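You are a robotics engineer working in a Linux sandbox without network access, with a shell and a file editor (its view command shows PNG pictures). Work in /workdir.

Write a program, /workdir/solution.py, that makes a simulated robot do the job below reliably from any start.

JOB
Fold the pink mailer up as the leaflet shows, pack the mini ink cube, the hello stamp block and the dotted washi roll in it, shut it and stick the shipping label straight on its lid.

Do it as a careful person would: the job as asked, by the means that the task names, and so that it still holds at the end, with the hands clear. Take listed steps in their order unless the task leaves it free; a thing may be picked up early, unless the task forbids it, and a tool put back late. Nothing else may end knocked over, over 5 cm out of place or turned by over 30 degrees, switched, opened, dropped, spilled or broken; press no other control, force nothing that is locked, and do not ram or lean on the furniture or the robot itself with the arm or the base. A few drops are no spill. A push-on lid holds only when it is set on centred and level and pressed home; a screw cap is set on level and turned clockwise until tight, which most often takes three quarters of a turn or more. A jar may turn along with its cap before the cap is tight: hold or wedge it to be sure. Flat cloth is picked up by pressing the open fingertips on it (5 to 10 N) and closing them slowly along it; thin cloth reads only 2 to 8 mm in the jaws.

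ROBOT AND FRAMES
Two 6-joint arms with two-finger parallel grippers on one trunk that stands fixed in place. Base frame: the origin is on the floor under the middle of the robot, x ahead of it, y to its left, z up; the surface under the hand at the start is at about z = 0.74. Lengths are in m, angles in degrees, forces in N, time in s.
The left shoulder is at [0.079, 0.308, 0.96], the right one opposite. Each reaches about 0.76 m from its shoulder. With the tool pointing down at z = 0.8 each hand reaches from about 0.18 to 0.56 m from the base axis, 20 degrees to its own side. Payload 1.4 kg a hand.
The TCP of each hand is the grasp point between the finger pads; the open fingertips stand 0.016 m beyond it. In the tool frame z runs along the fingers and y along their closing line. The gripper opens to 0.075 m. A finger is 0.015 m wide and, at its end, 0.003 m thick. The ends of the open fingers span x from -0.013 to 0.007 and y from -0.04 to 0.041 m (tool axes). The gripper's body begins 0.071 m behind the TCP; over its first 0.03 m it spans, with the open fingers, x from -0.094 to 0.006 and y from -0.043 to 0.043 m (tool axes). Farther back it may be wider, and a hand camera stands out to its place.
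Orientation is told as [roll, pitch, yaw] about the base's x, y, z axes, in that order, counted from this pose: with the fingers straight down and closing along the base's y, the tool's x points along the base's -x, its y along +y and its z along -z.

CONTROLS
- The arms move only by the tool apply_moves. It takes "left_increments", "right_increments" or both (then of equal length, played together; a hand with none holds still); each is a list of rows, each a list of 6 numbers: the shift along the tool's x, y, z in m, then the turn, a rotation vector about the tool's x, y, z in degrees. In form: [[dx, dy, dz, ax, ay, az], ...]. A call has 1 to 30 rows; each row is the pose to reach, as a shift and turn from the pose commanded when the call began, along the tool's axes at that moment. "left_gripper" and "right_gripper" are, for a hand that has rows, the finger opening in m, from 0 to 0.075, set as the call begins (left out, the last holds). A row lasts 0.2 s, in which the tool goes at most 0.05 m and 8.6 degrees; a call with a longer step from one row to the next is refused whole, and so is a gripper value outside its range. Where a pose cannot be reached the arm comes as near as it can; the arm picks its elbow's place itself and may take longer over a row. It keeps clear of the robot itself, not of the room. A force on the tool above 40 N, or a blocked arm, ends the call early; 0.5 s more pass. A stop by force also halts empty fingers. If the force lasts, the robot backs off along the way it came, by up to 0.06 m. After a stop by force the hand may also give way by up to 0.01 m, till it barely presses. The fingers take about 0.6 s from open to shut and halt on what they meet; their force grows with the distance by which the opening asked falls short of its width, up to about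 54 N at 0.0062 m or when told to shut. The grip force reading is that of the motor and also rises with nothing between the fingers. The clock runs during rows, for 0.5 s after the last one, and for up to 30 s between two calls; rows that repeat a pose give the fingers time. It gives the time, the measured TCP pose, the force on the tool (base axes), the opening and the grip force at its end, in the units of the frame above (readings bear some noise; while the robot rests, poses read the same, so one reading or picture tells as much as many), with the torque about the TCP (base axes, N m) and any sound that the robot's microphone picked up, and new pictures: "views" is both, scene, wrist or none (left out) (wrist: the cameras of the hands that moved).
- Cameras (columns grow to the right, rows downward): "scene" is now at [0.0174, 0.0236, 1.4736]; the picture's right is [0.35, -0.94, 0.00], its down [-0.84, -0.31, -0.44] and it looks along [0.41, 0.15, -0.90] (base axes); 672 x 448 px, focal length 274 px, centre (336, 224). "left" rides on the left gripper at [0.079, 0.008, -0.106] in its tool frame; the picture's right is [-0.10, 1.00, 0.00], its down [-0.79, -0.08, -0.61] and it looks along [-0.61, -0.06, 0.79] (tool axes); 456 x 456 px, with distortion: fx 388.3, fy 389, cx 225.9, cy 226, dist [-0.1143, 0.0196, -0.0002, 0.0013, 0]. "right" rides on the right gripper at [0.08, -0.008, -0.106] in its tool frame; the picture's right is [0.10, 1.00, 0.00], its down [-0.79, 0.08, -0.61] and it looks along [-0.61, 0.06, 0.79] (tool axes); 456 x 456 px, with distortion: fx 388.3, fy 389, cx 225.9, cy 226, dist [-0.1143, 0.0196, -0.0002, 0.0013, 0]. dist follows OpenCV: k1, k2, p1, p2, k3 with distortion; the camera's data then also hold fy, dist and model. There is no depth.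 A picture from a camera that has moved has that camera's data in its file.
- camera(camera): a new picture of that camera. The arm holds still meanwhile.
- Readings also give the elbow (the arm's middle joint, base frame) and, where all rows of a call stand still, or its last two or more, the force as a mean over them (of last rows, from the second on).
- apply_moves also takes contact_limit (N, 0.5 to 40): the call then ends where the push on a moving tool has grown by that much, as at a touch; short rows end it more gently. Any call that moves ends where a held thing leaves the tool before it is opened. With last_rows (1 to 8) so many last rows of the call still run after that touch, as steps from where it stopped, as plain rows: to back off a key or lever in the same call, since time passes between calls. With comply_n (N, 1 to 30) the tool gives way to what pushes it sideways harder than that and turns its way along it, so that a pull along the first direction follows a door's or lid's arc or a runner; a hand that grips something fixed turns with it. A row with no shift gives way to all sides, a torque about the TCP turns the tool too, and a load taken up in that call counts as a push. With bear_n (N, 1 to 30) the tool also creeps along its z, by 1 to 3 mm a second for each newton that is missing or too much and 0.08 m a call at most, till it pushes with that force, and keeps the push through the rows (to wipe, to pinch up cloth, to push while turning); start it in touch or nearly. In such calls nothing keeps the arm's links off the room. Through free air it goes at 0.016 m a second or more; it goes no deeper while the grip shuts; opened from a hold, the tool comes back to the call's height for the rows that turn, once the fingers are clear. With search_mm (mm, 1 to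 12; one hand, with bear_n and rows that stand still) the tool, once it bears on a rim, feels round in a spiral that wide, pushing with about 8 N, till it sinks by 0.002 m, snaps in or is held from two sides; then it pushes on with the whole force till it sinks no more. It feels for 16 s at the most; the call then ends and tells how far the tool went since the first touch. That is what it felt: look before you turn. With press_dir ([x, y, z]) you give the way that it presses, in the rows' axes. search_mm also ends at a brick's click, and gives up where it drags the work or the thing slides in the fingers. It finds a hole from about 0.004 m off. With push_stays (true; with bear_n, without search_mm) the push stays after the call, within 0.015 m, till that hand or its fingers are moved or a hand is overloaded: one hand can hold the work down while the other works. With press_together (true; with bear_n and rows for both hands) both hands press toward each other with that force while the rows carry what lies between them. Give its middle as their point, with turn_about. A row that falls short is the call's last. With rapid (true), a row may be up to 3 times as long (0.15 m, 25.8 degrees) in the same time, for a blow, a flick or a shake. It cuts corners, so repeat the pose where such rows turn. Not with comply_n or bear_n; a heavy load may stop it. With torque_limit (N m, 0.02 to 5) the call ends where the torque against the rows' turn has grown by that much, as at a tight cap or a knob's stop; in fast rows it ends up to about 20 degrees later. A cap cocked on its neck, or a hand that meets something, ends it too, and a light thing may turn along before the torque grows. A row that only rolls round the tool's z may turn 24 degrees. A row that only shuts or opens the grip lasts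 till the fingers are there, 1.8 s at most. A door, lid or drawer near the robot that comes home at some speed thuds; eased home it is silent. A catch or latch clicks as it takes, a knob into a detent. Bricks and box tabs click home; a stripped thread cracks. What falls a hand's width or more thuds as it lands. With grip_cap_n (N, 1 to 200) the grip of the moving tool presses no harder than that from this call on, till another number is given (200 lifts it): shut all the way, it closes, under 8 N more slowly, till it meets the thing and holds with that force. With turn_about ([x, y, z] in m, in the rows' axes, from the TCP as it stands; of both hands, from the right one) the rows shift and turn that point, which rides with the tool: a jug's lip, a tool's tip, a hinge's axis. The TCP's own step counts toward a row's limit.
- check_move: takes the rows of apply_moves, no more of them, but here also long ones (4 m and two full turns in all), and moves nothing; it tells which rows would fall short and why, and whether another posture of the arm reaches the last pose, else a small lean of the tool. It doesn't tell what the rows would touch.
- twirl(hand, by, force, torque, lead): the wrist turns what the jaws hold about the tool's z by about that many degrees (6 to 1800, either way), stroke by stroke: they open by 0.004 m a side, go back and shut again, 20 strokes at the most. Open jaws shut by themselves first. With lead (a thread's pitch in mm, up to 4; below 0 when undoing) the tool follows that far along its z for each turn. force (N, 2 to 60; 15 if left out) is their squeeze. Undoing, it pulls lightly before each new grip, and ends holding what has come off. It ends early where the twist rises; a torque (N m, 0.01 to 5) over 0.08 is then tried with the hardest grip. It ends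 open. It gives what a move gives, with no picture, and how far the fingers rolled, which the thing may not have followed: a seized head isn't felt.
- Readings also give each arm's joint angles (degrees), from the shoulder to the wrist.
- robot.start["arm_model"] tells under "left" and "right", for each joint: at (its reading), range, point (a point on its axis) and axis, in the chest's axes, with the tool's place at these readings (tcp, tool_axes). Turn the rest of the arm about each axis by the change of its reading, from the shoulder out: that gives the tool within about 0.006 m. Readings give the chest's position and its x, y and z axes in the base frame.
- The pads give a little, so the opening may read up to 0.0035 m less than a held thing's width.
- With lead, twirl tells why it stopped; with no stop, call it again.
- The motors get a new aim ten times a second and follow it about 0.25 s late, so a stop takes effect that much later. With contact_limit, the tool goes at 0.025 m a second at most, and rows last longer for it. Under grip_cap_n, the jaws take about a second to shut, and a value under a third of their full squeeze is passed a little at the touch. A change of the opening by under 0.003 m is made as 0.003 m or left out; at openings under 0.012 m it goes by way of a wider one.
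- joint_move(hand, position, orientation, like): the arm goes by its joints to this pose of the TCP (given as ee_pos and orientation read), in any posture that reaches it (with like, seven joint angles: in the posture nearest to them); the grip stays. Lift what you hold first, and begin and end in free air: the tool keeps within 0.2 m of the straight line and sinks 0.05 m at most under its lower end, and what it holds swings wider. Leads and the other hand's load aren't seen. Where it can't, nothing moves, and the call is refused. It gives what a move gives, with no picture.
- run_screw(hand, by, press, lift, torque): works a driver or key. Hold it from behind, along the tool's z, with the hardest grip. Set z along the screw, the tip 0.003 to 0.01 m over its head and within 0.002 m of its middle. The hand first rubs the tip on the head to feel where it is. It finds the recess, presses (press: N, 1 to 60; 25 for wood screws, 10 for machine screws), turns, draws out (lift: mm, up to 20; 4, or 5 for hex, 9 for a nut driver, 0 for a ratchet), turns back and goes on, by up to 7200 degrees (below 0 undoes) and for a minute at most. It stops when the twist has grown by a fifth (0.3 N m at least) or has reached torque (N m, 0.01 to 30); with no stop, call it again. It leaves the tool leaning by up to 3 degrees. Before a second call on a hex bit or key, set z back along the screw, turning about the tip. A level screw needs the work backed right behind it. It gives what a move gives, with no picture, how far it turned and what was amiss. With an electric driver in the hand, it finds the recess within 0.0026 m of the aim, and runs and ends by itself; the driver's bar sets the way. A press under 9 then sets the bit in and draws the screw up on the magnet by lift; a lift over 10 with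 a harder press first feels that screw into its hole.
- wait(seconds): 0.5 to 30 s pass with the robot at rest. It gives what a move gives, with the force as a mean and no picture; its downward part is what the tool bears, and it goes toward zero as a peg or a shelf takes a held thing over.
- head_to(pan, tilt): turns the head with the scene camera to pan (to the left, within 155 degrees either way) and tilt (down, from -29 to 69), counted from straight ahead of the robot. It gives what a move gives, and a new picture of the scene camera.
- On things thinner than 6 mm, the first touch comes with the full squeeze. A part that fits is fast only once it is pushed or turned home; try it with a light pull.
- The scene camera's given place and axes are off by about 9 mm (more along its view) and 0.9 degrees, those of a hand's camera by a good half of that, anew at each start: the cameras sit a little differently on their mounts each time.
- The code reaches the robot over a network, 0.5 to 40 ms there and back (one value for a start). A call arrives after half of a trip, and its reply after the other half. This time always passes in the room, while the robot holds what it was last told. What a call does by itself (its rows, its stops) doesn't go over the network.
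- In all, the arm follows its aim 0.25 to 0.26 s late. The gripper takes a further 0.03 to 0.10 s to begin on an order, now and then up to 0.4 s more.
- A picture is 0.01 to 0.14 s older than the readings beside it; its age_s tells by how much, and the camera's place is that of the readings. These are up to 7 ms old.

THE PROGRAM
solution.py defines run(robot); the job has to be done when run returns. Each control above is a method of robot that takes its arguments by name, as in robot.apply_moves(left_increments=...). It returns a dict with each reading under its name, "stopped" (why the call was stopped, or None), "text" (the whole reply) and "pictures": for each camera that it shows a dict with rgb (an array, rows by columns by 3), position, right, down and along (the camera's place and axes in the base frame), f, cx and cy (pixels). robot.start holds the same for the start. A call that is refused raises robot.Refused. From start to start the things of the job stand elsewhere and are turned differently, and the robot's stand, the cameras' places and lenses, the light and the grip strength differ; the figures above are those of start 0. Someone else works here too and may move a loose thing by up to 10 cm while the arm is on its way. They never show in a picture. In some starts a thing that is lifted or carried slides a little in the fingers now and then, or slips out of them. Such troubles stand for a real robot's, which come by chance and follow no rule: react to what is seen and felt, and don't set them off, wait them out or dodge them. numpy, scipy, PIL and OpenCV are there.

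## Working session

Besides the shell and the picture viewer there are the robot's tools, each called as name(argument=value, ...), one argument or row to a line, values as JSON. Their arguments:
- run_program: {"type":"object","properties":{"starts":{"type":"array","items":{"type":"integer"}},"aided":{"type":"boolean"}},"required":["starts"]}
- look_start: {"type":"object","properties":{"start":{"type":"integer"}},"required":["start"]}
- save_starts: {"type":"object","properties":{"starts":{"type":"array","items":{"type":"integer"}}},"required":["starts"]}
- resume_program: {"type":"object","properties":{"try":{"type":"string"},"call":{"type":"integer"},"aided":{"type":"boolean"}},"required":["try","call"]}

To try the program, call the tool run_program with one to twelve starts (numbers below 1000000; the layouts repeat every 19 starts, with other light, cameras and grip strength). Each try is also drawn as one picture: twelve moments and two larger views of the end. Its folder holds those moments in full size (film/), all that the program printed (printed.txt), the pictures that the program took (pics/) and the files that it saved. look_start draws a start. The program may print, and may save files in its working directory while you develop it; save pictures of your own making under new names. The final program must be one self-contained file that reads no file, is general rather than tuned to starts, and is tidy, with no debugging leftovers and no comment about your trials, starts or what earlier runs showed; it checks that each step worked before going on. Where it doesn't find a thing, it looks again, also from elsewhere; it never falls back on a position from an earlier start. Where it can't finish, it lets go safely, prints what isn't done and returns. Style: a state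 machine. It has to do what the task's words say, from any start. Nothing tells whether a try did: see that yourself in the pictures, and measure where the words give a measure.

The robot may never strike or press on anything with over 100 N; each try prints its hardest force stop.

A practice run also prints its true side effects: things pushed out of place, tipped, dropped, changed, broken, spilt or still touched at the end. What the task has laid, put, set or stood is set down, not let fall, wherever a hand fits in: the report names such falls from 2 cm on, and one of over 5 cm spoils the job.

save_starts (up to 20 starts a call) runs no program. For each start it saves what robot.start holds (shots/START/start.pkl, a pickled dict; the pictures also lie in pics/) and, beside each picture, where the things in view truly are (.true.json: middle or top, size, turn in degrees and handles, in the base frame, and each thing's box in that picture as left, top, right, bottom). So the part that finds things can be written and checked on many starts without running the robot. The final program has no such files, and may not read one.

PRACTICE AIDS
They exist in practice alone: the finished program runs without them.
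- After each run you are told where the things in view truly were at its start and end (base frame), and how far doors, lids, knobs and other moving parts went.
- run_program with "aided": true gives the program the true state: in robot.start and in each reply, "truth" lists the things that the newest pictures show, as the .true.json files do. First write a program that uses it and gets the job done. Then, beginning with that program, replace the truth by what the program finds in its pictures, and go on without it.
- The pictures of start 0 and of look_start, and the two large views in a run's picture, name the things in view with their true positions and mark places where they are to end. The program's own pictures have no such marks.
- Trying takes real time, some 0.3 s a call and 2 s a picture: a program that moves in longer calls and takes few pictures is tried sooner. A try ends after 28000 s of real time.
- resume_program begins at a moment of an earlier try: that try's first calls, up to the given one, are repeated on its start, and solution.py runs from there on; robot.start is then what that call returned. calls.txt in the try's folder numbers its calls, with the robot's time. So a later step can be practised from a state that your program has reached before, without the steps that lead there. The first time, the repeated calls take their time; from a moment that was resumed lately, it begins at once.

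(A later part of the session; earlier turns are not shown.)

```bash
cd /workdir && cat dev/e6.py dev/e7.py dev/harness.py; for r in 060 061 062 063 064 065; do echo == $r; grep -il "label" runs/${r}_start1/log.txt; done
```

```text
def LP(p,phi,az=-10,flip=-1,at=(0,0,0)):
    zt=vec(cos(az),sin(az),0); xt=flip*vec(-sin(az),cos(az),0); R=np.array([xt,cross(zt,xt),zt]).T
    return frame(p,turn(phi*EY)@R)@frame(-vec(*at))
def lab(j,tag):
    j.body.view('right'); t=truth_now()[0].get('shipping label'); st(j,tag,['right']); log('   ',t and (to_world(t['centre']),t['size'],t['yaw']+90,t['tilt'],t['foot_top_z']))
def main(robot):
    j=restore(robot); b=j.body; b.view('scene')
    t=truth_now()[0]['shipping label']; C=frame(to_world(t['centre']),turn((t['yaw']+90)*EZ))
    b.swing({'right':C@LP((-40,0,30),50)},{'right':30}); lab(j,'above')
    b.move('right',C@LP((-32,0,0),50)); b.settle('right'); b.move('right',C@LP((-19,0,-1),50),speed=20); lab(j,'in')
    b.move('right',C@LP((-19,0,6),50),speed=20); lab(j,'lift')
    b.move('right',C@LP((-21,0,3),50),gap=16); lab(j,'half')
    b.move('right',C@LP((-23,0,2),50),gap=0,grip_cap_n=15); b.grip('right',0); lab(j,'shut')
    for p in((-20,0,15),(-10,0,35),(-5,0,55),(-10,0,80)):
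        b.move('right',C@LP(p,50),speed=30); lab(j,str(p))
    checkpoint(j,'label')
def LP(p,phi,az=-10,flip=-1,at=(0,0,0)):
    zt=vec(cos(az),sin(az),0); xt=flip*vec(-sin(az),cos(az),0); R=np.array([xt,cross(zt,xt),zt]).T
    return frame(p,turn(phi*EY)@R)@frame(-vec(*at))
def lab(j,tag):
    j.body.view('right'); t=truth_now()[0].get('shipping label'); st(j,tag,['right']); log('   ',t and (place(inverse(j.tracker.box),to_world(t['centre'])),t['yaw']+90,t['tilt'],t['foot_top_z']))
def main(robot):
    j=restore(robot); b=j.body; L=W(j,'left'); sync(j,'scene'); B=j.tracker.box
    P=lambda a,dz=0,dx=0,g=0,phi=50:B@LP((37.5-58*cos(a)+dx,-23,56+58*sin(a)+dz),phi,at=(0,-g/2,0))
    b.swing({'right':P(53,25),'left':B@St((15,60,75),90,(45,90))},{'left':0}); b.settle('right'); lab(j,'above'); b.view('left'); checkpoint(j,'above')
    for a,dz in((53,3),(48,0),(35,0),(20,0),(10,0)):
        b.move('right',P(a,dz),speed=30); lab(j,f'a{a}')
    b.view('left'); checkpoint(j,'laid')
    b.move('right',P(10,g=10),gap=10); lab(j,'open'); b.view('left')
    for dx in(-8,-16,-24,-34):
        b.move('right',P(10,-4,dx,g=10),speed=30); lab(j,f'dx{dx}')
    b.view('left'); b.move('right',P(10,30,-34,g=10),speed=30); lab(j,'up')

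# ================= practice harness (not part of the final program) =================
import pickle, base64, zlib, time, traceback, copy, sys
np.set_printoptions(precision=1, suppress=True, linewidth=200)
SHORT={'front wall':'front','back wall':'back','lid':'lid','tuck flap':'flap'}
for _s in HANDS: SHORT.update({_s+' outer wall':_s+' outer',_s+' wall top':_s+' top',_s+' inner wall':_s+' inner',_s+' front ear':_s+' front ear',_s+' back ear':_s+' back ear',_s+' lid wing':_s+' wing'})
def abbr(n): return n if ' ' not in n else ''.join(w[0] for w in n.split())
LOGF=[]
def log(*a):
    if not LOGF: LOGF.append(open('log.txt','w'))
    print(*a,file=LOGF[0],flush=True)
def plain(o):
    if isinstance(o,dict): return {k:plain(v) for k,v in o.items()}
    if isinstance(o,(list,tuple)): return type(o)(plain(v) for v in o)
    if type(o).__name__ in globals() and hasattr(o,'__dict__'): return {'__cls__':type(o).__name__,**{k:plain(v) for k,v in o.__dict__.items() if k not in('robot','edges','reply','views') and not(k=='tracker' and isinstance(o,Body))}}
    return o
def unplain(o):
    if isinstance(o,dict):
        d={k:unplain(v) for k,v in o.items() if k!='__cls__'}
        if '__cls__' not in o: return d
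        x=object.__new__(globals()[o['__cls__']]); x.__dict__.update(d); return x
    if isinstance(o,(list,tuple)): return type(o)(unplain(v) for v in o)
    return o
class Spy:
    def __init__(s,robot,n=0): s._r=robot; s.n=n; s.start=robot.start; s.Refused=robot.Refused; s.truth=robot.start.get('truth'); s.t=0
    def __getattr__(s,name):
        def call(**kw):
            s.n+=1; o=getattr(s._r,name)(**kw); s.truth=o.get('truth'); s.t=o.get('time',s.t)
            odd={k:v for k,v in o.items() if not any(w in k for w in('left_','right_','joints allow','chest','head pan','text','time','pictures','truth','taken','so far')) and v}
            if odd: log('  call',s.n,name,odd)
            return o
        return call
G={}
def truth_now():
    T={t['name']:t for t in G['spy'].truth or []}
    S={SHORT[n[12:]]:t for n,t in T.items() if n[12:] in SHORT}; A={n:t['now'] for n,t in S.items()}; m=T.get('pink mailer')
    if m and not m['tilt']:
        Bi=inverse(frame(vec(*m['centre'])*1e3,turn((m['yaw']+90)*EZ)))
        for n,t in S.items():
            par=PANELS[n].parent
            if par not in A and par!='floor' and PANELS[par].parent=='floor':
                p=place(Bi,vec(*t['pivot'])*1e3)-PANELS[par].pivot*(1,1,0); A[par]=round(atan2(p[2],p@unit(PANELS[par].pivot*(1,1,0))))
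    return T,A
def overlay(tr,view,edges=None):
    im=view.rgb[...,::-1].copy(); k=1
    if view.name=='scene':
        k=3; c=view.project(tr.box[:3,3]+[30,0,20]).astype(int); o=np.clip(c-76,0,[672-152,448-152]); im=cv2.resize(im[o[1]:o[1]+152,o[0]:o[0]+152],None,fx=3,fy=3,interpolation=cv2.INTER_CUBIC)
    else: o=np.zeros(2)
    f=lambda p:tuple(np.round(((p-o+.5)*k-.5)*8).astype(int).clip(-30000,30000).tolist())
    poses=tr.panels(); eye=view.pose[:3,3]; hid=tr.robot_mask(view)
    for n,P in poses.items():
        pts=place(P,np.c_[RIMS[n][:,:2],np.full(len(RIMS[n]),CARD/2)]); px=view.project(pts); ok=view.inside(px)&(first_hit(poses,eye,pts,n)>.99)&(sample(hid,px,0)==0)
        for p in px[ok]: cv2.circle(im,f(p),5,(255,60,0),-1,cv2.LINE_AA,3)
    if edges is not None:
        for p,m in zip(edges.target,edges.miss): cv2.circle(im,f(p),6,(0,255,255) if abs(m)<1.5 else (0,0,255),-1,cv2.LINE_AA,3)
    return im if view.name=='scene' else im[::-1,::-1].copy()
_update=Tracker.update
def spy_update(self,views,*a,**k):
    pre=copy.deepcopy(plain(self)); r=_update(self,views,*a,**k)
    if 'spy' not in G: return r
    n=G['spy'].n; T,A=truth_now(); sd=np.sqrt(np.diag(self.cover))
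    pickle.dump(dict(tr=pre,post=plain(self),views=plain(views),a=a,k=k,truth=G['spy'].truth),open(f'u{n:04d}.pkl','wb'))
    for e in self.edges: cv2.imwrite(f'o{n:04d}{e.view.name[0]}.jpg',overlay(self,e.view,e),[1,88])
    m=T.get('pink mailer')
    log(f'[{n}] look',''.join(v.name[0] for v in views),'box',self.state[BOX_AT+np.array([0,1,5])],tb(m),'agr %.2f '%self.agreement()+'/'.join(str(len(e.miss)) for e in self.edges),
        ' '.join(f"{abbr(c)}={v:.0f}"+(f"~{s:.0f}" if s>1.5 else '')+(f"({A[c]:.0f})" if c in A else '') for (c,v),s in zip(self.angles.items(),sd[CREASE_AT:]) if abs(v)>.5 or abs(A.get(c,0))>.5))
    return r
Tracker.update=spy_update
def dump_job(job):
    r=job.room
    return dict(tr=plain(job.tracker),arms=plain(job.body.arms),mat=r.mat,poses=[t.pose for t in(r.label,*r.items)],holds={n:h.holds for n,h in job.hands.items()},worker=job.worker.name,
        load=r.load and (r.load[0],r.items.index(r.load[1])),rest={k:v for k,v in job.__dict__.items() if isinstance(v,(str,int,float,tuple,list,set,np.ndarray,type(None)))})
def load_job(job,d):
    r=job.room; job.tracker.__dict__.update(unplain(d['tr']).__dict__); job.body.arms=unplain(d['arms']); r.mat=d['mat']
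    for t,p in zip((r.label,*r.items),d['poses']): t.pose=p
    for n,h in job.hands.items(): h.holds=d['holds'][n]
    job.worker,job.helper=job.hands[d['worker']],job.hands[OTHER[d['worker']]]; r.load=d['load'] and (d['load'][0],r.items[d['load'][1]]); job.__dict__.update(d['rest'])
    if r.mat is not None: r.furnish()
def checkpoint(job,name):
    n=G['spy'].n; pickle.dump((n,dump_job(job)),open(f'c{n:04d}.pkl','wb')); log(f'== {n} {name} t={G["spy"].t}')
def restore(robot):
    if RESUME is None: G['spy']=Spy(robot); G['job']=Job(G['spy']); return G['job']
    n,d=pickle.loads(zlib.decompress(base64.b85decode(RESUME))); G['spy']=Spy(robot,n)
    if 'left_ee_pos' not in robot.start: G['spy'].start=G['spy'].wait(seconds=.5)
    G['job']=job=Job(G['spy']); load_job(job,d); return job
def where(skip=('go','move','follow','swing','by','stroke','play','send','spy_send','where','step','run','main','grip','st','spy_update','<genexpr>','<lambda>')):
    f=sys._getframe(); out=[]
    while f:
        if f.f_globals is globals() and f.f_code.co_name not in skip: out.append(f.f_code.co_name)
        f=f.f_back
    return '/'.join(out[:2][::-1])
LAST={}
def st(job,tag='',hands=HANDS,every=False):
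    b=job.body; B=inverse(job.tracker.box); T,A=truth_now(); m=T.get('pink mailer')
    now={abbr(c):f'{A[c]:.0f}' for c in CREASES if c in A}; now['']=tb(m)
    for k,n in THINGS.items():
        if n in T: now[k]='%.0f,%.0f,%.0f,%.0f'%(*to_world(T[n]['centre']),wrap(T[n]['yaw']))+(f' t{T[n]["tilt"]}' if T[n]['tilt'] else '')
    ch={k:v for k,v in now.items() if v and (every or LAST.get(k,'0')!=v) and v!='-0'}; LAST.update(now)
    log(re.sub(r'(?<=[\[ ]) +|\.(?=[ \]])','',f'[{G["spy"].n}] {tag} '+' '.join(f"{h[0]}{(B@b.pose(h))[:3,3].round()} e{B[:3,:3]@(b.pose(h)-b.goal(h))[:3,3]} F{(B[:3,:3]@b.force(h)).round()} g{b.gap(h):.1f}" for h in hands)),' '.join(f'{k}:{v}' for k,v in ch.items()))
THINGS={'teal':'mini ink cube','tan':'hello stamp block','purple':'dotted washi roll','white':'shipping label'}
_send=Body.send
def spy_send(self,commands,*a,**k):
    hands=list(commands)
    try: return _send(self,commands,*a,**k)
    finally:
        if 'spy' in G:
            st(G['job'],where(),hands)
            for h in hands: a_=self.arms[h]; pickle.dump((G['spy'].n,where(),h,plain(a_),read_joints(self.reply,h),self.reply[h+'_wrist_force']),open('moves.pkl','ab'))
Body.send=spy_send
_find=Thing.find
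def spy_find(self,view,*a,**k):
    ok=_find(self,view,*a,**k)
    if 'spy' in G:
        n=G['spy'].n; t=truth_now()[0].get(THINGS[self.tint]); pickle.dump(dict(view=plain(view),a=a,thing=self.tint),open(f'f{n:04d}{self.tint}.pkl','wb'))
        log(f'[{n}] find {self.tint} {view.name[0]}',plan_of(self.pose) if ok else 'NOT FOUND',t and (to_world(t['centre']),t['yaw'],t['tilt']))
    return ok
Thing.find=spy_find
def ang(n): return truth_now()[1].get(n,np.nan)
def tb(m): return '' if not m else 'T%.0f,%.0f,%.0f'%(m['centre'][0]*1e3,m['centre'][1]*1e3,wrap(m['yaw']+90))+(' z%.0f t%s'%(m['centre'][2]*1e3-750,m['tilt']) if m['tilt'] or m['centre'][2]>.7505 else '')
def main(robot):
    job=restore(robot); bad=0
    while job.state and job.state not in UNTIL and bad<MAXFAIL:
        checkpoint(job,f'{job.state} {job.worker.name} f{job.failures}'); job.step(); bad+=job.failures>0
    checkpoint(job,f'END {job.state}'); job.body.view('scene'); st(job,'end',[],True)
_print=print
def print(*a,**k):
    if 'spy' in G and not k: log('!!',*a)
    _print(*a,**k)
def run(robot):
    try: main(robot)
    except Exception as e: log('!!',traceback.format_exc()[-700:])
== 060
== 061
runs/061_start1/log.txt
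== 062
== 063
== 064
== 065
```

```bash
cd /workdir && W=230 dev/lg 74 574 597
```

```text
[574] take_label/settle r[71 -306 71] e[-2.4 -0.1 -4.2] F[-1 0 2] g30.1 
[575] take_label r[85 -306 80] e[-0.7 -0.5 -0.9] F[-1 1 1] g30.1 white:447,-313,76,-89
[576] take_label r[81 -306 76] e[-3.4 -0.4 -1.8] F[2 -1 -1] g16.1 white:447,-313,77,-89
[577] take_label r[85 -304 85] e[2.8 1 8.2] F[5 -2 -6] g0.3 white:451,-313,85,-89
[578] take_label r[85 -305 85] e[2.8 0.7 8.1] F[5 -2 -6] g0.3 
[579] take_label r[96 -305 155] e[0.5 -0.9 0.4] F[-0 0 0] g0.3 white:452,-314,135,-89 t53
== 579 lay_label right f0 t=854.1
[580] lay_label r[2 -20 116] e[-1.2 -0.4 -0.4] F[1 -0 -0] g0.3 white:376,-25,97,-93 t54
[581] lay_label/settle r[3 -20 115] e[0.3 -0.2 -1.2] F[-1 0 1] g0.3 white:377,-25,96,-93 t53
[582] lay_label/settle r[3 -19 115] e[0.2 0.7 -1.5] F[-1 0 1] g0.3 white:377,-24,95,-93 t53
[583] lay_label/settle r[3 -22 115] e[-0.4 -2.3 -1.1] F[-0 0 0] g0.3 white:376,-27,95,-93 t53
[586] look lrs box [358.4   0.9  -2.9] T361,1,-2 agr 0.94 342/166/156 front=88(88) back=89(91) lid=93(91) flap=84(88) lo=89(90) lt=81(80) li=98(100) lfe=89(89) lbe=89 lw=87~5 ro=90(90) rt=81(71) ri=98(108) rfe=90(90) rbe=89 rw=95~
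[587] lay_label r[3 -22 106] e[0.2 -1.8 -0.7] F[0 0 0] g0.3 lo:90 :T361,1,-2 white:378,-24,86,-92 t53
[588] lay_label/settle r[1 -22 104] e[-1.7 -1.8 -2.3] F[1 0 0] g0.3 white:377,-24,85,-92 t51
[589] lay_label/settle r[3 -20 105] e[0.1 0.1 -1 ] F[-1 0 0] g0.3 white:377,-21,85,-92 t53
[590] lay_label/settle r[3 -20 106] e[-0 -0.2 -0.3] F[-0 0 0] g0.3 white:378,-22,86,-92 t53
[591] lay_label r[-19 -21 66] e[-0.1 -1 0 ] F[0 0 -0] g0.3 white:366,-22,66,-92 t1
[592] lay_label r[-23 -21 62] e[-0.4 -1 -0.6] F[0 0 -0] g10.1 :T358,0,-4 white:360,-23,62,-94 t3
[593] lay_label r[-63 -21 90] e[-0.2 -1.1 -2.7] F[-0 0 1] g10.1 flap:89 :T310,-5,-26 white:311,-31,76,-116 t57
== 593 press_label right f0 t=870.9
[595] travel/travel r[29 -22 109] e[-2.2 -2 -3.5] F[0 0 1] g0.3 lid:82 flap:96 :T391,8,-64 z9 t5 white:382,-30,95,-180 t94
[596] travel/travel r[31 -20 82] e[-0.2 0.1 0.9] F[0 0 -0] g0.3 lid:79 flap:98 :T396,8,-65 white:384,-41,74,-180 t24
```

```bash
cd /workdir && cut -c1-260 runs/061_start1/log.txt | tail -22; echo; cut -c1-260 runs/062_start1/log.txt | tail -40; ls runs/062_start1 runs/062_start1/pics | tr '\n' ' '
```

```text
[393] above r[  54.7 -317.5  104.7] e[-0.4 -1.6 -0.4] F[-1.1  0.9  1. ] g30.1  front:89 back:91 lid:91 flap:89 lt:80 li:99 ro:90 rt:82 ri:97 rfe:90
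    (array([ 446., -313.,   75.]), [0.05, 0.075, 0.0], 1.0, 0, [0.824, 0.825])
[399] in r[  74.7 -315.8   71.4] e[-1.4 -0.5 -2.6] F[-1.6  0.9  1.9] g30.1  front:89 back:91 lid:91 flap:89 lt:80 li:99 ro:90 rt:82 ri:97 rfe:90
    (array([ 446., -313.,   75.]), [0.05, 0.075, 0.0], 1.0, 0, [0.824, 0.825])
[401] lift r[  76.4 -315.7   81.5] e[ 0.4 -0.4  0.5] F[-0.5  0.5  0.4] g30.1  front:89 back:91 lid:91 flap:89 lt:80 li:99 ro:90 rt:82 ri:97 rfe:90
    (array([ 447., -313.,   77.]), [0.05, 0.075, 0.0], 1.0, 0, [0.824, 0.828])
[403] half r[  70.8 -315.9   73.8] e[-3.3 -0.5 -4.2] F[-0.5  0.2  1.2] g16.1  front:89 back:91 lid:91 flap:89 lt:80 li:99 ro:90 rt:82 ri:97 rfe:90
    (array([ 446., -313.,   76.]), [0.05, 0.075, 0.0], 1.0, 1, [0.824, 0.826])
[406] shut r[  74.3 -316.1   85.5] e[ 2.2 -0.7  8.4] F[ 5.6 -2.3 -6.5] g0.3  front:89 back:91 lid:91 flap:89 lt:80 li:99 ro:90 rt:82 ri:97 rfe:90
    (array([ 451., -313.,   85.]), [0.05, 0.075, 0.0], 1.0, 0, [0.824, 0.843])
[408] (-20, 0, 15) r[  75.3 -316.3   89.8] e[ 0.2 -0.9 -0.3] F[-1.1  0.8  1. ] g0.3  front:89 back:91 lid:91 flap:89 lt:80 li:99 ro:90 rt:82 ri:97 rfe:90
    (array([ 451., -313.,   87.]), [0.05, 0.075, 0.0], 1.0, 9, [0.824, 0.848])
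[410] (-10, 0, 35) r[  85.  -316.2  109.4] e[-0.  -1.1 -0.6] F[-1.2  0.8  1.1] g0.3  front:89 back:91 lid:91 flap:89 lt:80 li:99 ro:90 rt:82 ri:97 rfe:90
    (array([ 458., -313.,   97.]), [0.05, 0.075, 0.0], 1.0, 33, [0.824, 0.868])
[412] (-5, 0, 55) r[  90.  -315.2  129.9] e[-0.1 -0.2 -0.1] F[-0.4  0.4  0.3] g0.3  front:89 back:91 lid:91 flap:89 lt:80 li:99 ro:90 rt:82 ri:97 rfe:90
    (array([ 456., -313.,  109.]), [0.05, 0.075, 0.0], 1.0, 53, [0.828, 0.888])
[414] (-10, 0, 80) r[  85.6 -315.3  155.1] e[ 0.5 -0.2  0.1] F[-0.2 -0.1  0.1] g0.3  front:89 back:91 lid:91 flap:89 lt:80 li:99 ro:90 rt:82 ri:97 rfe:90
    (array([ 451., -313.,  134.]), [0.05, 0.075, 0.0], 1.0, 53, [0.853, 0.913])
== checkpoint 414 label t=602.1

[416] look s box [353.3   2.6  -0.4]  agr 0.85/432 front=89(89) back=91(91) lid=91(91) flap=88(89) lo=87 lt=80(80) li=99(99) lfe=89 lbe=89 lw=89 ro=90(90) rt=82(82) ri=97(97) rfe=90(90) rbe=89 rw=93
[421] above r[  0.8 -36.3 126.4] e[ -1.8 -13.3  -0.9] F[0.4 1.9 0.1] g0.3 T353,4,-1 front:92 back:91 lid:91 flap:89 lo:90 lt:80 li:99 ro:90 rt:82 ri:97 rfe:90 rw:93
    (array([ 15. , -40.4, 105. ]), -2.0, 54, [0.823, 0.885])
== checkpoint 422 above t=608.6
[424] a53 r[ -1.  -33.4 115.7] e[ -3.6 -10.4  10.4] F[ 3.7  1.4 -4.2] g0.3 T353,4,-1 front:92 back:91 lid:91 flap:89 lo:90 lt:80 li:99 ro:90 rt:82 ri:97 rfe:90 rw:93
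    (array([ 15. , -36.4,  96. ]), -2.0, 52, [0.815, 0.875])
[426] a48 r[ -1.5 -33.7 109.7] e[ -0.2 -10.7  10.6] F[ 2.4  1.5 -3.7] g0.3 T353,4,-1 front:89 back:91 lid:91 flap:89 lo:90 lt:80 li:99 ro:90 rt:82 ri:97 rfe:90 rw:93
    (array([ 15. , -35.4,  90. ]), -3.0, 51, [0.81, 0.869])
[428] a35 r[-15.2 -16.4  89.7] e[-5.2  6.6  0.4] F[ 2.9 -1.3 -1.6] g0.3 T353,4,-1 front:89 back:91 lid:91 flap:89 lo:90 lt:80 li:99 ro:89 rt:82 ri:97 rfe:90 rw:93
    (array([  6.8, -16.5,  78. ]), 0.0, 34, [0.805, 0.849])
[430] a20 r[-19.4 -19.3  77.7] e[-2.4  3.7  1.9] F[ 2.  -0.7 -1.5] g0.3 T353,4,-1 front:89 back:91 lid:91 flap:89 lo:90 lt:80 li:99 ro:90 rt:82 ri:97 rfe:90 rw:93
    (array([  3.8, -19.5,  72. ]), 0.0, 22, [0.805, 0.837])
[432] a10 r[-21.3 -19.8  68.2] e[-1.7  3.2  2.2] F[ 1.7 -0.6 -1.4] g0.3 T354,4,0 front:89 back:92 lid:91 flap:89 lo:90 lt:80 li:99 ro:90 rt:82 ri:97 rfe:90 rw:93
    (array([  3.8, -19.5,  67. ]), 0.0, 5, [0.805, 0.827])
== checkpoint 433 laid t=614.1
[435] open r[-26.  -20.2  64.1] e[-2.6  2.8  1.3] F[ 1.9 -0.6 -1.3] g10.1 T351,4,-1 front:89 back:91 lid:91 flap:89 lo:90 lt:80 li:99 ro:90 rt:82 ri:97 rfe:90 rw:93
    (array([ -2.1, -20.6,  64. ]), 0.0, 13, [0.805, 0.821])
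[438] dx-8 r[-32.3 -21.   60.4] e[-0.8  2.   1.6] F[ 1.2 -0.4 -1. ] g10.1 T351,4,-1 front:89 back:91 lid:91 flap:89 lo:90 lt:80 li:99 ro:90 rt:82 ri:97 rfe:90 rw:93
    (array([ -3.1, -20.6,  59. ]), 0.0, 5, [0.805, 0.812])
[440] dx-16 r[-40.3 -23.2  59.2] e[-0.8 -0.2  0.4] F[ 0.8 -0.1 -0.5] g10.1 T351,3,-1 front:89 back:91 lid:91 lo:90 lt:80 li:99 ro:90 rt:82 ri:97 rfe:90 rw:93
    (array([ -3.1, -20.6,  55. ]), 0.0, 3, [0.802, 0.806])
[442] dx-24 r[-47.4 -23.6  59.1] e[ 0.  -0.6  0.3] F[ 0.4 -0.  -0.3] g10.1 T351,3,-1 z2 t2 front:89 back:91 lid:91 lo:90 lt:80 li:99 ro:90 rt:82 ri:97 rfe:90 rw:93
    (array([ -5.1, -20.6,  56. ]), 0.0, 5, [0.802, 0.808])
[444] dx-34 r[-57.2 -23.4  59.3] e[ 0.3 -0.4  0.4] F[ 0.4 -0.1 -0.3] g10.1 T342,-1,-6 z2 t2 front:89 lid:91 flap:89 lo:90 lt:80 li:99 ro:90 rt:82 ri:97 rfe:90 rw:93
    (array([-15.1, -24.7,  56. ]), -5.0, 5, [0.802, 0.808])
[447] up r[-57.3 -24.   92.1] e[ 0.1 -1.  -0.7] F[-0.3  0.2  0.4] g10.1 T341,-1,-6 front:89 back:91 lid:91 flap:89 lo:90 lt:80 li:99 ro:89 rt:82 ri:97 rfe:90 rw:93
    (array([-15.1, -24.7,  55. ]), -5.0, 3, [0.802, 0.806])
runs/062_start1: c0422.pkl c0433.pkl calls.txt film film.png log.txt o0416s.jpg pics printed.txt solution.py u0416.pkl  runs/062_start1/pics: 474_right.json 474_right.png 475_scene.json 475_scene.png 476_scene.json 476_scene.png 481_right.json 481_right.png 482_left.json 482_left.png 484_right.json 484_right.png 486_right.json 486_right.png 488_right.json 488_right.png 490_right.json 490_right.png 492_right.json 492_right.png 493_left.json 493_left.png 495_right.json 495_right.png 496_left.json 496_left.png 498_right.json 498_right.png 500_right.json 500_right.png 502_right.json 502_right.png 504_right.json 504_right.png 505_left.json 505_left.png 507_right.json 507_right.png 
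```

```bash
cd /workdir && for r in 71 72 73 74; do echo "# $r"; G=roll W=150 dev/lg $r 200 362 | sed 's/side_wall\/roll_side_wall//' | head -24; done; cat tmp/t.py | head -30; sed -n 1,60p dev/opt2.py
```

```text
# 71
[237]  l[-20 73 52] e[2.7 -1.1 3.2] F[0 0 -5] g50.0 lo:87 lt:90 li:17 lbe:103
[238]  l[-22 71 34] e[0.5 -1.7 -1.1] F[-0 1 -2] g39.9 back:89 lo:88 lt:98 li:37 lfe:90 lbe:91
[239]  l[-22 71 27] e[0.5 -2.7 0.8] F[-0 1 -2] g32.2 lo:89 li:50 lbe:90
[240]  l[-21 72 24] e[0.9 -1.9 2.3] F[0 0 -2] g26.9 li:56
[241]  l[-21 78 24] e[1 -0.2 6.1] F[1 -0 -3] g13.3 back:87 lo:90 lt:70 li:104 lfe:92 lbe:92 ro:1
[242]  l[-21 80 24] e[1 -0.4 7 ] F[1 -0 -5] g8.8 lt:68 li:112 lfe:90 lbe:90
[243]  l[-21 79 24] e[1.5 -0.7 8.9] F[1 -0 -16] g8.8 
[244]  l[-23 81 22] e[0 0 0] F[0 0 0] g8.4 
[254]  l[-26 81 56] e[-4 7.6 6.7] F[2 -1 -9] g50.0 lo:47 lt:54 lbe:78
[255]  l[-27 87 55] e[-4.7 14 19.6] F[4 -3 -19] g40.6 lo:45 lt:62 li:57
[256]  l[-28 92 55] e[-5.5 17.8 28.7] F[6 -5 -25] g31.1 lo:44 lt:69 li:50
[257]  l[-28 95 54] e[-5.6 20.2 32.8] F[7 -6 -27] g27.6 lo:42 lt:74 li:45 lbe:77
[258]  l[-30 108 47] e[-7.1 29.8 29.4] F[6 -7 -24] g16.4 back:86 lo:23 lt:89 li:36 lfe:73 lbe:73
[259]  l[-29 108 47] e[-6.4 27.5 30.1] F[6 -6 -26] g14.0 lo:20 lt:114 li:10 lfe:71 lbe:76
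[260]  l[-30 110 43] e[-7.7 29.5 28.2] F[6 -7 -35] g14.3 front:87
[261]  l[-29 116 28] e[0 0 0] F[0 0 0] g21.3 front:90 lt:91 li:43 lfe:57 :T351,14,1
# 72
[237]  l[-19 73 53] e[3.3 -1.1 3.3] F[0 0 -5] g49.7 back:89 lo:87 lt:90 li:16 lbe:105
[238]  l[-21 71 35] e[1.8 -1.8 -0.7] F[-0 1 -2] g37.8 lo:88 lt:96 li:39 lbe:91
[239]  l[-21 72 28] e[1.1 -2.5 1.7] F[0 1 -3] g31.1 lo:89 lt:98 li:50 lfe:89 lbe:89
[240]  l[-21 72 24] e[1.2 -2.3 2.1] F[0 1 -2] g26.9 lo:90 lt:99 li:56
[241]  l[-21 77 24] e[1.9 -1.8 7.4] F[1 1 -3] g16.4 lo:91 lt:72 li:99 lfe:93 lbe:94 ro:1 :T356,1,0 teal:593,261,9,90
[242]  l[-19 79 22] e[3 -3 8.7] F[1 0 -10] g14.3 lo:90 lt:69 li:106 lfe:92 lbe:92
[243]  l[-20 80 22] e[2.7 -0.9 8.7] F[1 0 -12] g10.5 lt:68 li:112 lfe:90 lbe:90
[244]  l[-20 77 23] e[2.2 -2.1 5.3] F[1 1 -3] g21.7 lo:89 lt:71 li:97 lfe:89 lbe:89
[245]  l[-21 81 22] e[1.8 1.8 5.6] F[1 0 -2] g15.0 lo:90 lt:69 li:109 lfe:91 lbe:91
[246]  l[-20 81 21] e[2.1 -0.5 7.3] F[1 0 -9] g13.6 lt:80 li:101 lfe:90 lbe:90
[247]  l[-20 82 21] e[1.9 0 6.9] F[1 -0 -4] g13.6 
[248]  l[-22 83 16] e[0.9 1.2 1.7] F[-0 -0 -1] g29.7 lt:79 li:100 lfe:89 lbe:89
[249]  l[-21 84 79] e[1 2.8 -0.2] F[-0 -1 0] g29.7 
[313]  r[-21 -77 55] e[1.8 -3.4 6.1] F[1 1 -7] g49.7 rt:85 ri:26 rbe:100
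[314]  r[-20 -74 54] e[2 -1 17.9] F[3 1 -15] g38.8 ro:77 rt:77 ri:38
[315]  r[-21 -76 53] e[1.4 -2 27.5] F[5 3 -22] g32.2 ro:78 rt:73 ri:44 rbe:99
[316]  r[-21 -77 53] e[1.6 -2.8 31.9] F[6 3 -24] g28.3 ro:79 rt:66 ri:55 rbe:100
[317]  r[-20 -79 54] e[2.8 -0.5 37.4] F[7 1 -23] g16.8 ro:84 rt:67 ri:66 rfe:94 rbe:95
[318]  r[-22 -79 51] e[0.3 2.5 36.8] F[7 1 -30] g14.7 front:89 ro:85 rt:63 ri:75 rfe:92 rbe:92
[319]  r[-21 -79 51] e[1.4 2 37.9] F[7 1 -32] g6.6 ro:90 rt:58 ri:120 rfe:90 rbe:90
[320]  r[-19 -79 54] e[3 -0.2 36.5] F[7 1 -24] g22.0 front:90 ro:82 rt:57 ri:73 rfe:89 rbe:89
[321]  r[-19 -80 54] e[3 -1 36.6] F[6 1 -21] g16.8 ro:84 rt:50 ri:88
[322]  r[-22 -80 51] e[0.2 2 36.8] F[7 0 -29] g14.0 front:89 ro:86 ri:94
[323]  r[-21 -79 51] e[1.7 1.5 37.4] F[7 0 -30] g6.6 ro:91 rt:48 ri:125 rfe:90 rbe:90
# 73
[340]  r[-26 -76 46] e[-4 -8 -6.5] F[-0 -0 0] g42.7 ro:72 rt:47 ri:74 rfe:90 rbe:90
[341]  r[-27 -71 44] e[-4.1 -2.5 0.3] F[1 0 -5] g38.8 lfe:90 ro:80 rt:38 ri:86 rfe:104 :T355,0,-1 z1 t0
[342]  r[-26 -72 30] e[-4 -0.1 -4.1] F[0 -1 -1] g35.0 ro:86 rt:47 ri:99 rfe:89 rbe:89 :T355,0,-1
[343]  r[-26 -75 23] e[-3.9 -0.9 -3 ] F[0 -1 -1] g30.8 ro:88 rt:60
[344]  r[-25 -75 21] e[-2.6 -0.7 -1 ] F[0 -1 -1] g26.9 rt:62 ri:100
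[345]  r[-24 -81 20] e[-2 -2.6 2.7] F[1 -0 -1] g16.1 lfe:89 ro:90 rt:70 ri:110 rfe:90 rbe:90
[346]  r[-25 -81 19] e[-2.2 0.7 5.2] F[1 -0 -9] g14.7 
[347]  r[-25 -80 20] e[-2.2 -0.6 5.8] F[2 -1 -10] g13.6 rt:68 ri:112 :T355,0,-1 z1 t0
[348]  r[-24 -81 20] e[-1.5 -1.8 1.4] F[1 -0 -1] g21.7 ri:107 :T355,0,-1
[349]  r[-24 -81 20] e[-1.8 -3 2.4] F[1 -0 -0] g16.8 back:88 rt:70 ri:110 :T355,0,-1 z1 t0
[350]  r[-24 -81 20] e[-1.2 0.1 5.3] F[1 -0 -8] g15.7 back:90 rt:69 ri:111 :T356,0,-1
[351]  r[-24 -80 20] e[-1.3 -0.8 5.9] F[1 -1 -10] g15.0 rt:68 ri:112
[352]  r[-24 -81 18] e[-1.7 -2.1 -0.7] F[0 -0 0] g22.0 ri:107
[353]  r[-25 -82 20] e[0 0 0] F[0 0 0] g16.8 rt:69 ri:111 :T356,-1,-1 z1 t0
[359]  r[-28 -76 45] e[-5.6 -7.2 -6.6] F[-0 -0 -0] g43.0 ro:72 rt:48 ri:73 rfe:90 rbe:90
[360]  r[-28 -71 43] e[-5.9 -2.5 -0.1] F[2 0 -5] g38.8 front:90 back:88 ro:80 rt:39 ri:85 rfe:104 :T356,0,-1 z1 t0
[361]  r[-27 -72 30] e[-5 -0.3 -4.8] F[0 -1 -0] g35.0 lfe:90 ro:86 rt:47 ri:99 rfe:89 rbe:89 :T356,1,-1
[362]  r[-28 -76 22] e[-5.5 -2.4 -4 ] F[0 -1 -0] g31.1 lfe:89 ro:88 rt:61 :T356,0,-1 z1 t0
# 74
[340]  r[-27 -76 46] e[-4.3 -7.3 -6.6] F[-0 -1 0] g42.7 ro:72 rt:48 ri:72 rfe:90 rbe:90
[341]  r[-27 -71 44] e[-4.3 -2.4 0.2] F[1 0 -5] g38.8 ro:80 rt:35 ri:88 rfe:104 :T355,0,-1 z1 t0
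[342]  r[-27 -72 31] e[-4.3 -0.2 -3.6] F[0 -1 -1] g35.0 ro:86 rt:46 ri:99 rfe:89 rbe:89
[343]  r[-27 -75 23] e[-4.3 -0.5 -3.4] F[0 -1 -0] g30.8 ro:88 rt:60 :T355,0,-1
[344]  r[-26 -76 21] e[-3.9 -0.3 -1.2] F[1 -1 -1] g24.8 ro:89 rt:62 ri:101
[345]  r[-24 -78 19] e[-2 0.5 0.5] F[0 -0 1] g12.9 ro:90 rt:69 ri:107 rfe:90 rbe:90
[346]  r[-25 -81 7] e[-2.4 0.7 -7.3] F[-1 -1 -2] g14.3 front:89 rt:72 ri:108
[348]  r[-23 -80 6] e[-0.9 2 -6.1] F[-2 -1 -2] g13.3 
[349]  r[-27 -84 17] e[-5 -8.8 -5.5] F[-0 0 1] g25.2 ri:107
[350]  r[-23 -79 20] e[-0.8 -1.7 1.1] F[0 0 0] g12.3 rt:71 ri:108 :T355,-1,-1
[351]  r[-26 -80 8] e[-3.6 0.8 -5.7] F[-0 -1 -3] g12.3 ri:109 :T356,0,-1 z1 t0
[352]  r[-25 -79 6] e[-2.6 2.2 -6.4] F[-1 -2 -2] g11.9 rt:68 ri:112 :T355,-1,-1
[353]  r[-26 -76 19] e[-3.6 -0.7 -3.8] F[0 -1 1] g24.8 ro:89 rt:65 ri:101 rbe:89
[354]  r[-24 -78 20] e[-1.8 0.8 1.8] F[1 -0 -0] g13.3 ro:90 rt:69 ri:106 rbe:90
[355]  r[-26 -81 7] e[-3.5 1.6 -6.8] F[-0 -1 -2] g14.0 rt:71 ri:109 :T355,0,-1
[356]  r[-24 -80 6] e[-1.9 2.6 -6.4] F[-1 -2 -2] g13.3 rt:72 :T355,-1,-1
[357]  r[-22 -79 10] e[0.4 3.2 -1.8] F[-1 -1 2] g13.3 rt:71 ri:108
[358]  r[-22 -79 10] e[0 3.7 -2.1] F[-1 -1 2] g30.1 
[359]  r[-24 -82 75] e[-1.9 0.6 -2.2] F[-0 -0 1] g30.1 
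from opt2 import *
PUSH=stance((-51.5,45,34),90,(42,90),at=(6,-28,0))
S=[Scn('left',l,b,PUSH,56) for l,b in CASES]
def allm(p,g,ang):
    card=card_points(folded(np.eye(4),ang)); card=card[card[:,2]>4]; R={}
    for s in S:
        for k,v in margins(p,g,card,[s]).items(): R[k if k!='arm' else s.tag+k]=v
    return R
ang=A(back=88,front=80,lfe=92,lbe=94); res=[]
print(low(allm(stance((0,24,CARD),90,(42,90),at=(6,0,0)),30,ang)))
for y,cs,lean,tow in itertools.product((24,40,110,125,140),(90,125,150,180),(15,28,40),(90,110,130)):
    p=stance((-5,y,CARD),cs,(lean,tow),at=(6,0,0)); R=allm(p,0,ang); res.append((min(R.values()),y,cs,lean,tow,low(R,3)))
for y in (24,40,110,125,140):
    for r in sorted([r for r in res if r[1]==y],reverse=True)[:4]: print(r[1:])
from lib import *; from lay import LAY
import builtins; print=builtins.print
M=np.diag([1.,-1,1,1])
class Fk: tracker=None
@functools.cache
def fixed(lay):
    L=LAY[lay]; r=Room(Fk); lab=lying(*L['shipping label']); r.mat=lying(*L['green project mat']) if 'green project mat' in L else lab@frame((-17,315,0)); r.label.pose=lab; r.furnish(); return r.fixed
def w(h,B,p): return B@(p if h=='left' else M@p@M)
def A(**k):
    full={abbr(n):n for n in CREASES}; return {full[n]:v for n,v in k.items()}
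def up(ch): ch.pose[2,3]+=500; ch.points[:,2]+=500; return ch
class Scn:
    def __init__(s,h,lay,box,hold,g):
        s.h,s.B,s.fx,s.tag=h,lying(*box),fixed(lay)+500*EZ,f'{h[0]}{lay}'; o=OTHER[h]; s.hh=skin(arm_lumps(o,Chain(o,solve_arm(o,w(o,s.B,hold))[0]),g)[:-3],14)+500*EZ
def margins(p,g,card,S):
    planes,firsts,corners=hand_shape('left',g); loc=place(inverse(p),card); loc=loc[loc[:,2]<-24]
    R={'card':np.maximum.reduceat(loc@planes[:,:3].T+planes[:,3],firsts,axis=1).min(initial=30)+3,'mat':place(p,corners[16:])[:,2].min()}
    for s in S:
        q,room=solve_arm(s.h,w(s.h,s.B,p)); R[s.tag+'J%d'%(1+np.argmin(np.minimum(q-JOINT_RANGE[:,0],JOINT_RANGE[:,1]-q)))]=room+2
        ch=up(Chain(s.h,q)); R[s.tag+'fix']=clearance(s.h,ch,g,s.fx); R[s.tag+'hh']=clearance(s.h,ch,g,s.hh)
    R['arm']=min(np.maximum(np.maximum(-(t:=(c:=place(s.B,card*(1,SIDE[s.h],1))+500*EZ-a)@unit(b-a)),t-norm(b-a)),norm(c-np.outer(t,unit(b-a)))-r).min() for a,b,r in arm_drums(s.h,ch)[:4])
    return R
def low(R,n=4): return ' '.join(f'{k}={v:.0f}' for k,v in sorted(R.items(),key=lambda t:t[1])[:n] if v<13)
def tune(tag,f,x0,steps,g,ang,S,pull=.15):
    card=card_points(folded(np.eye(4),ang)); card=np.vstack([card[card[:,2]>4],[(0,0,-300)]]); x0=vec(*x0); steps=vec(*steps); x=x0.copy()
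    def sc(x): v=np.array(list(margins(f(*x),g,card,S).values())); return -2*np.log(np.exp(-v/2).sum()+np.exp(-12/2))-pull*np.abs((x-x0)/np.maximum(steps,1e-9)).sum()
    b=sc(x); rng=np.random.default_rng(0)
    for i in range(130):
        y=x+steps*rng.integers(-1,2,len(x))*rng.choice((1,1,2,4)); v=sc(y)
        if v>b: x,b=y,v
    print(tag,x0,low(margins(f(*x0),g,card,S)),'->',x,low(margins(f(*x),g,card,S)),flush=True)
CASES=[(3,(345,66,0)),(13,(345,20,0)),(0,(350,120,0)),(15,(350,-45,0)),(18,(400,35,0))]
PINCH=on_front_wall(33)
```

```bash
cd /workdir && grep -il click runs/*/log.txt runs/*/calls.txt runs/*/printed.txt | tr '\n' ' '; for f in $(grep -il click runs/0[2-6]*/log.txt); do echo "# $f"; grep -i -B5 -A1 click $f | sed -E 's/ +/ /g; s/(front|back|lid|flap|lw|rw):-?[0-9]+ ?//g' | cut -c1-190; done | head -70; grep -n -A16 "def lock\|def roll" dev/strokes.py | cut -c1-220 | head -40
```

```text
runs/052_start1/log.txt runs/055_start1/log.txt runs/072_start1/log.txt # runs/052_start1/log.txt
[181] i62 g31 F1.0 l[-20.6 71.1 27.8] e[ 1.8 -3. 1.9] g31.1 T355,2,0 lo:89 lt:98 li:46 lfe:89 lbe:91
[182] i68 g27 F0.4 l[-20.1 72.2 24. ] e[ 2.4 -2.1 2.8] g26.9 T355,2,0 lo:90 lt:98 li:54 lfe:90 lbe:92
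[183] i80 g16 F25.8 l[-20.2 75.1 23.5] e[ 2.3 -1.7 5.3] g19.2 T355,2,0 lo:91 lt:86 li:76 lfe:93 lbe:92 ro:1
[184] i90 g0 F16.9 l[-20.6 77.7 24. ] e[ 1.8 -2.5 7. ] g12.6 T355,2,0 lo:91 lt:70 li:104 lfe:93 lbe:92 ro:1
[185] i90 g0 F20.4 l[-21.9 79.6 20.6] e[ 0.6 -0.4 9.6] g9.5 T355,2,0 lo:90 lt:78 li:102 lfe:90 lbe:90 ro:1
 call 186 apply_moves {'heard': 'click'}
[186] i90 g0 F37.1 l[-21.2 80. 21.1] e[ 1.2 -0. 10. ] g8.8 T355,2,0 lo:90 lt:80 li:101 lfe:90 lbe:90 ro:1
# runs/055_start1/log.txt
[257] i35 g50 F0.1 r[-19.1 -73.6 48. ] e[ 3.4 0.3 -1.2] g50.4 T352,3,1 lo:90 lt:80 li:99 lfe:89 lbe:89 ro:88 ri:15 rfe:96
[258] i52 g38 F0.3 r[-20. -69.7 35.8] e[2.4 3.2 0.2] g40.3 T352,3,1 lo:90 lt:80 li:99 lfe:89 lbe:90 ro:90 ri:30 rfe:96
[259] i62 g31 F0.5 r[-20.5 -70.5 26.7] e[2. 3.6 0.8] g29.7 T352,3,1 lo:90 lt:80 li:99 lfe:89 lbe:90 ro:89 ri:47 rfe:93
[260] i68 g27 F0.6 r[-20.1 -71.8 22.7] e[2.4 2.5 1.5] g26.9 T352,3,1 lo:90 lt:80 li:99 lfe:89 lbe:90 ro:89 ri:54 rfe:92
[261] i84 g13 F21.1 r[-19.8 -75.8 22.5] e[2.7 1.8 7.9] g16.1 T352,3,1 lo:90 lt:80 li:99 lfe:89 lbe:90 ro:90 ri:91 rfe:92
 call 262 apply_moves {'stopped': 'stopped in row 1 (right hand): the held thing left the tool; the commanded pose is now the measured one', 'heard': 'click', 'stopped in row 1 (right hand)'
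[263] i90 g10 F0.9 r[-26.5 -79.6 4.2] e[-4. 1. -7.8] g9.8 T352,3,0 lo:90 lt:80 li:99 lfe:89 lbe:90 ro:90 ri:98 rfe:90
```

```bash
cd /workdir && ls runs/074_start1/pics | grep png | tail -12 | tr '\n' ' '; sed -n 120,182p src/30_vision.py; cat > tmp/t.py <<'E'
from opt2 import *
import lib
ang=A(back=90,front=90,lid=90,flap=90,lo=90,lt=81,li=98,ro=90,rt=81,ri=98,lfe=90,lbe=90,rfe=90,rbe=90,lw=90,rw=90)
card=card_points(folded(np.eye(4),ang)); card=card[card[:,2]>4]
for style in ((-1,-10),(1,10)):
    hold=M@laying(style,10)@M
    S=[Scn('left',l,b,hold,10) for l,b in CASES+[(10,(374,-68,-11))]]
    res=[]
    for cs,lean,tow in itertools.product((90,135,180),(15,28,40),(60,90,120)):
        p=stance((26,-20,56),cs,(lean,tow)); R=margins(p,0,card,S); res.append((round(min(R.values())),cs,lean,tow,low(R,3),round(min(v for k,v in R.items() if 'hh' in k))))
    print(style,*sorted(res,reverse=True)[:8],sep='\n')
E
dev/py tmp/t.py
```

```text
612_right.png 613_scene.png 620_right.png 634_left.png 635_right.png 636_scene.png 647_right.png 648_scene.png 668_left.png 669_right.png 670_scene.png 673_scene.png         return eye + rays * ((height - eye[2]) / np.minimum(rays[:, 2:], -1e-3))

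    def inside(self, pixels, margin=0):
        return ((pixels >= margin) & (pixels < vec(*self.rgb.shape[1::-1]) - 1 - margin)).all(axis=-1)

    def colours(self, blur):
        return cv2.GaussianBlur(self.rgb.astype(np.float32), (0, 0), blur)

    def tinted(self, name):
        """1 where the picture shows the named colour, else 0."""
        hue, richness, value = cv2.split(cv2.cvtColor(self.colours(0.7), cv2.COLOR_RGB2HSV))
        if name == "white":
            return np.float32((richness < 0.12) & (value > 150))
        if name == "black":
            return np.float32(value < 100) * (1 - self.tinted("green"))
        middle, spread, least = TINTS[name]
        return np.float32((np.abs(wrap(hue - middle)) < spread) & (richness > least) & (value > 35))

    def read(self, image, points):
        """An image's values at world points; 0 outside the picture."""
        pixels = self.project(points)
        return sample(image, pixels) * self.inside(pixels)

    def mask_of(self, lumps, grow):
        mask = np.zeros(self.rgb.shape[:2], np.uint8)
        for lump in lumps:
            ahead = (lump - self.pose[:3, 3]) @ self.pose[:3, 2] > 15
            if ahead.sum() >= 3:
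                cv2.fillConvexPoly(mask, cv2.convexHull(self.project(lump[ahead]).round().astype(np.int32)), 1)
        return cv2.dilate(mask, np.ones((2 * grow + 1, 2 * grow + 1), np.uint8))


def sample(image, pixels, order=1):
    return map_coordinates(image, [pixels[..., 1], pixels[..., 0]], order=order, mode="nearest")


def redness(colours):
    """Above zero on the pink card, near zero on grey things, below zero on the green mat."""
    return (colours[..., 0] - colours[..., 1]) / (colours[..., 0] + colours[..., 1] + 20)


def find_fingertips(views):
    """Pixels of the two open fingertips' corners, from pictures with differing backgrounds."""
    view = views[0]
    bright = np.percentile([v.colours(0.6).max(axis=2) for v in views], 85, axis=0)
    to_camera = view.pose @ inverse(CAMERA_MOUNT[view.name])
    across, along = np.meshgrid(np.arange(20, 60, 0.1), np.arange(-22, 18, 0.1))
    pixels = []
    for s in (1, -1):
        grid = view.project(place(to_camera, np.stack([np.full_like(across, 6), s * across, along], axis=-1)))
        patch = sample(bright, grid)
        level = (np.percentile(patch[:60], 8) + np.percentile(patch[100:], 60)) / 2
        _, labels = cv2.connectedComponents((patch < level).astype(np.uint8))
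        if not labels[0].any():
            return None
        finger = labels == np.bincount(labels[0][labels[0] > 0]).argmax()
        end = np.flatnonzero(finger.sum(axis=1) > 4).max()
        if not 35 < end < len(patch) - 5 or finger[end - 30].sum() > 75:
            return None
        pixels.append(grid[end, np.flatnonzero(finger[end - 30]).max() - 15])
    return np.array(pixels)


(-1, -10)
(13, 90, 15, 90, 'l3hh=13 l15hh=13 l18hh=13', 13)
(9, 90, 28, 90, 'l13hh=9 l10hh=9 l3hh=10', 9)
(7, 135, 40, 90, 'l10hh=7 l0hh=7 l3hh=7', 7)
(7, 90, 40, 90, 'l15hh=7 l10hh=7 l0hh=7', 7)
(2, 90, 15, 120, 'l13hh=2 l3hh=2 l10hh=2', 2)
(-3, 90, 40, 60, 'l10J4=-3', 21)
(-3, 90, 28, 60, 'l10J4=-3 l10hh=9', 9)
(-4, 180, 15, 90, 'l3hh=-4 l15hh=-4 l18hh=-4', -4)
(1, 10)
(27, 180, 40, 90, '', 27)
(27, 180, 28, 90, '', 27)
(23, 135, 28, 90, '', 23)
(22, 135, 40, 90, '', 28)
(15, 90, 40, 90, '', 15)
(14, 180, 15, 90, '', 20)
(13, 90, 28, 90, 'l3hh=13 l13hh=13 l0hh=13', 13)
(11, 180, 40, 120, 'l0hh=11 l18hh=11 l15hh=11', 11)
```

```bash
cd /workdir && cat > tmp/t.py <<'E'
from opt2 import *
base=dict(back=90,front=90,lo=90,lt=81,li=98,ro=90,rt=81,ri=98,lfe=90,lbe=90,rfe=90,rbe=90)
def cp(**k): c=card_points(folded(np.eye(4),A(**base,**k))); return c[c[:,2]>4]
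C=CASES+[(10,(374,-68,-11))]
S=[Scn(h,l,b,PINCH,0) for l,b in C for h in HANDS]; res=[]
for cs,lean,tow in itertools.product((90,130,180),(10,20),(90,135,180)):
    p=stance((-10,80,57),cs,(lean,tow)); R=margins(p,4,cp(),S); res.append((round(min(R.values())),cs,lean,tow,low(R,3)))
print(*sorted(res,reverse=True)[:6],sep='\n'); res=[]
st=[]
for lid,flap in((7,98),(35,100),(56,108),(74,105)):
    pt=on("flap",(FLAP_HINGE+27,0,0),back=90,lid=lid,flap=flap); p=over_lid(pt,np.interp(lid,(20,60),(22,38)),-18)
    st.append((cp(lid=lid,flap=flap,lw=88,rw=88),[Scn(h,l,b,p,36) for l,b in C[::2] for h in HANDS]))
st.append((cp(lid=90,flap=90,lw=90,rw=90),[Scn(h,l,b,over_lid((-30,0,56),15,26),52) for l,b in C[::2] for h in HANDS]))
for x,cs,lean,tow in itertools.product((-10,20),(135,180,225),(15,25,35),(90,)):
    p=stance((x,81,57),cs,(lean,tow)); R=min((margins(p,0,c,S) for c,S in st),key=lambda R:min(R.values())); res.append((round(min(R.values())),x,cs,lean,tow,low(R,3)))
print('hold',*sorted(res,reverse=True)[:9],sep='\n')
E
dev/py tmp/t.py; G=shut W=200 dev/lg 74 540 563 | cut -c1-200; dev/py dev/mont.py 2 0.8 runs/074_start1/pics/647_right.png runs/074_start1/pics/670_scene.png
```

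```text
(22, 90, 20, 135, '')
(21, 90, 20, 90, '')
(17, 90, 10, 90, '')
(13, 90, 10, 135, 'r3hh=13 r10hh=13 l18hh=13')
(3, 130, 20, 180, 'l13hh=3 l0hh=3 r15hh=3')
(2, 180, 20, 180, 'card=2')
hold
(17, 20, 180, 35, 90, '')
(17, -10, 225, 35, 90, '')
(17, -10, 180, 35, 90, '')
(16, 20, 225, 35, 90, '')
(11, 20, 225, 25, 90, 'card=11')
(7, -10, 225, 25, 90, 'r3hh=7 r18hh=7 l0hh=7')
(5, 20, 180, 25, 90, 'card=5')
(5, -10, 180, 25, 90, 'card=5')
(2, 20, 135, 35, 90, 'card=2')
[547] shut/steer_lid l[55 -6 195] e[1.1 -0.2 -1 ] F[-0 0 1] g36.4 back:89
[551] shut/steer_lid l[-10 -8 92] e[24 -2.7 24 ] F[2 -0 -3] g36.0 back:92 lid:44 flap:133 :T363,-1,-2 tan:345,-33,12,177 purple:390,5,11,136
[552] shut/steer_lid l[-31 -8 74] e[6.4 -2.5 2.3] F[-1 1 -2] g36.7 lid:71 flap:103 :T361,-1,-2 teal:343,31,12,86 tan:343,-33,12,177 purple:388,6,11,136
[553] shut/steer_lid l[-34 -7 72] e[11.1 -1.7 2.9] F[-2 1 -1] g51.8 front:89 lid:69 flap:102 :T361,-1,-2 z1 t0 teal:342,31,12,86 tan:343,-33,13,177 purple:388,6,12,136
[554] shut/steer_lid l[-37 -7 63] e[9.8 -1.2 2 ] F[-2 1 -2] g51.8 front:88 back:91 lid:78 flap:99 :T360,-1,-3 teal:342,32,12,86 tan:343,-32,12,177 purple:388,6,11,136
[555] shut/steer_lid l[-41 -4 50] e[5.7 0.8 -1.6] F[-2 1 -1] g51.8 back:92 lid:90 flap:89 purple:387,6,11,136
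[556] shut/steer_lid l[-42 -4 49] e[4.8 1.6 -3.2] F[-2 1 -4] g51.8 lid:91 flap:88
[557] shut/steer_lid l[-42 -3 48] e[4.9 2.1 -3.6] F[-2 1 -10] g51.8 
[559] shut/steer_lid l[-43 -3 48] e[4.1 2 -4 ] F[-2 1 4] g51.8 
[560] shut/steer_lid l[-46 -4 90] e[0.7 1.5 -1.3] F[-0 -0 1] g51.4 lo:89
(365, 1076, 3)
```

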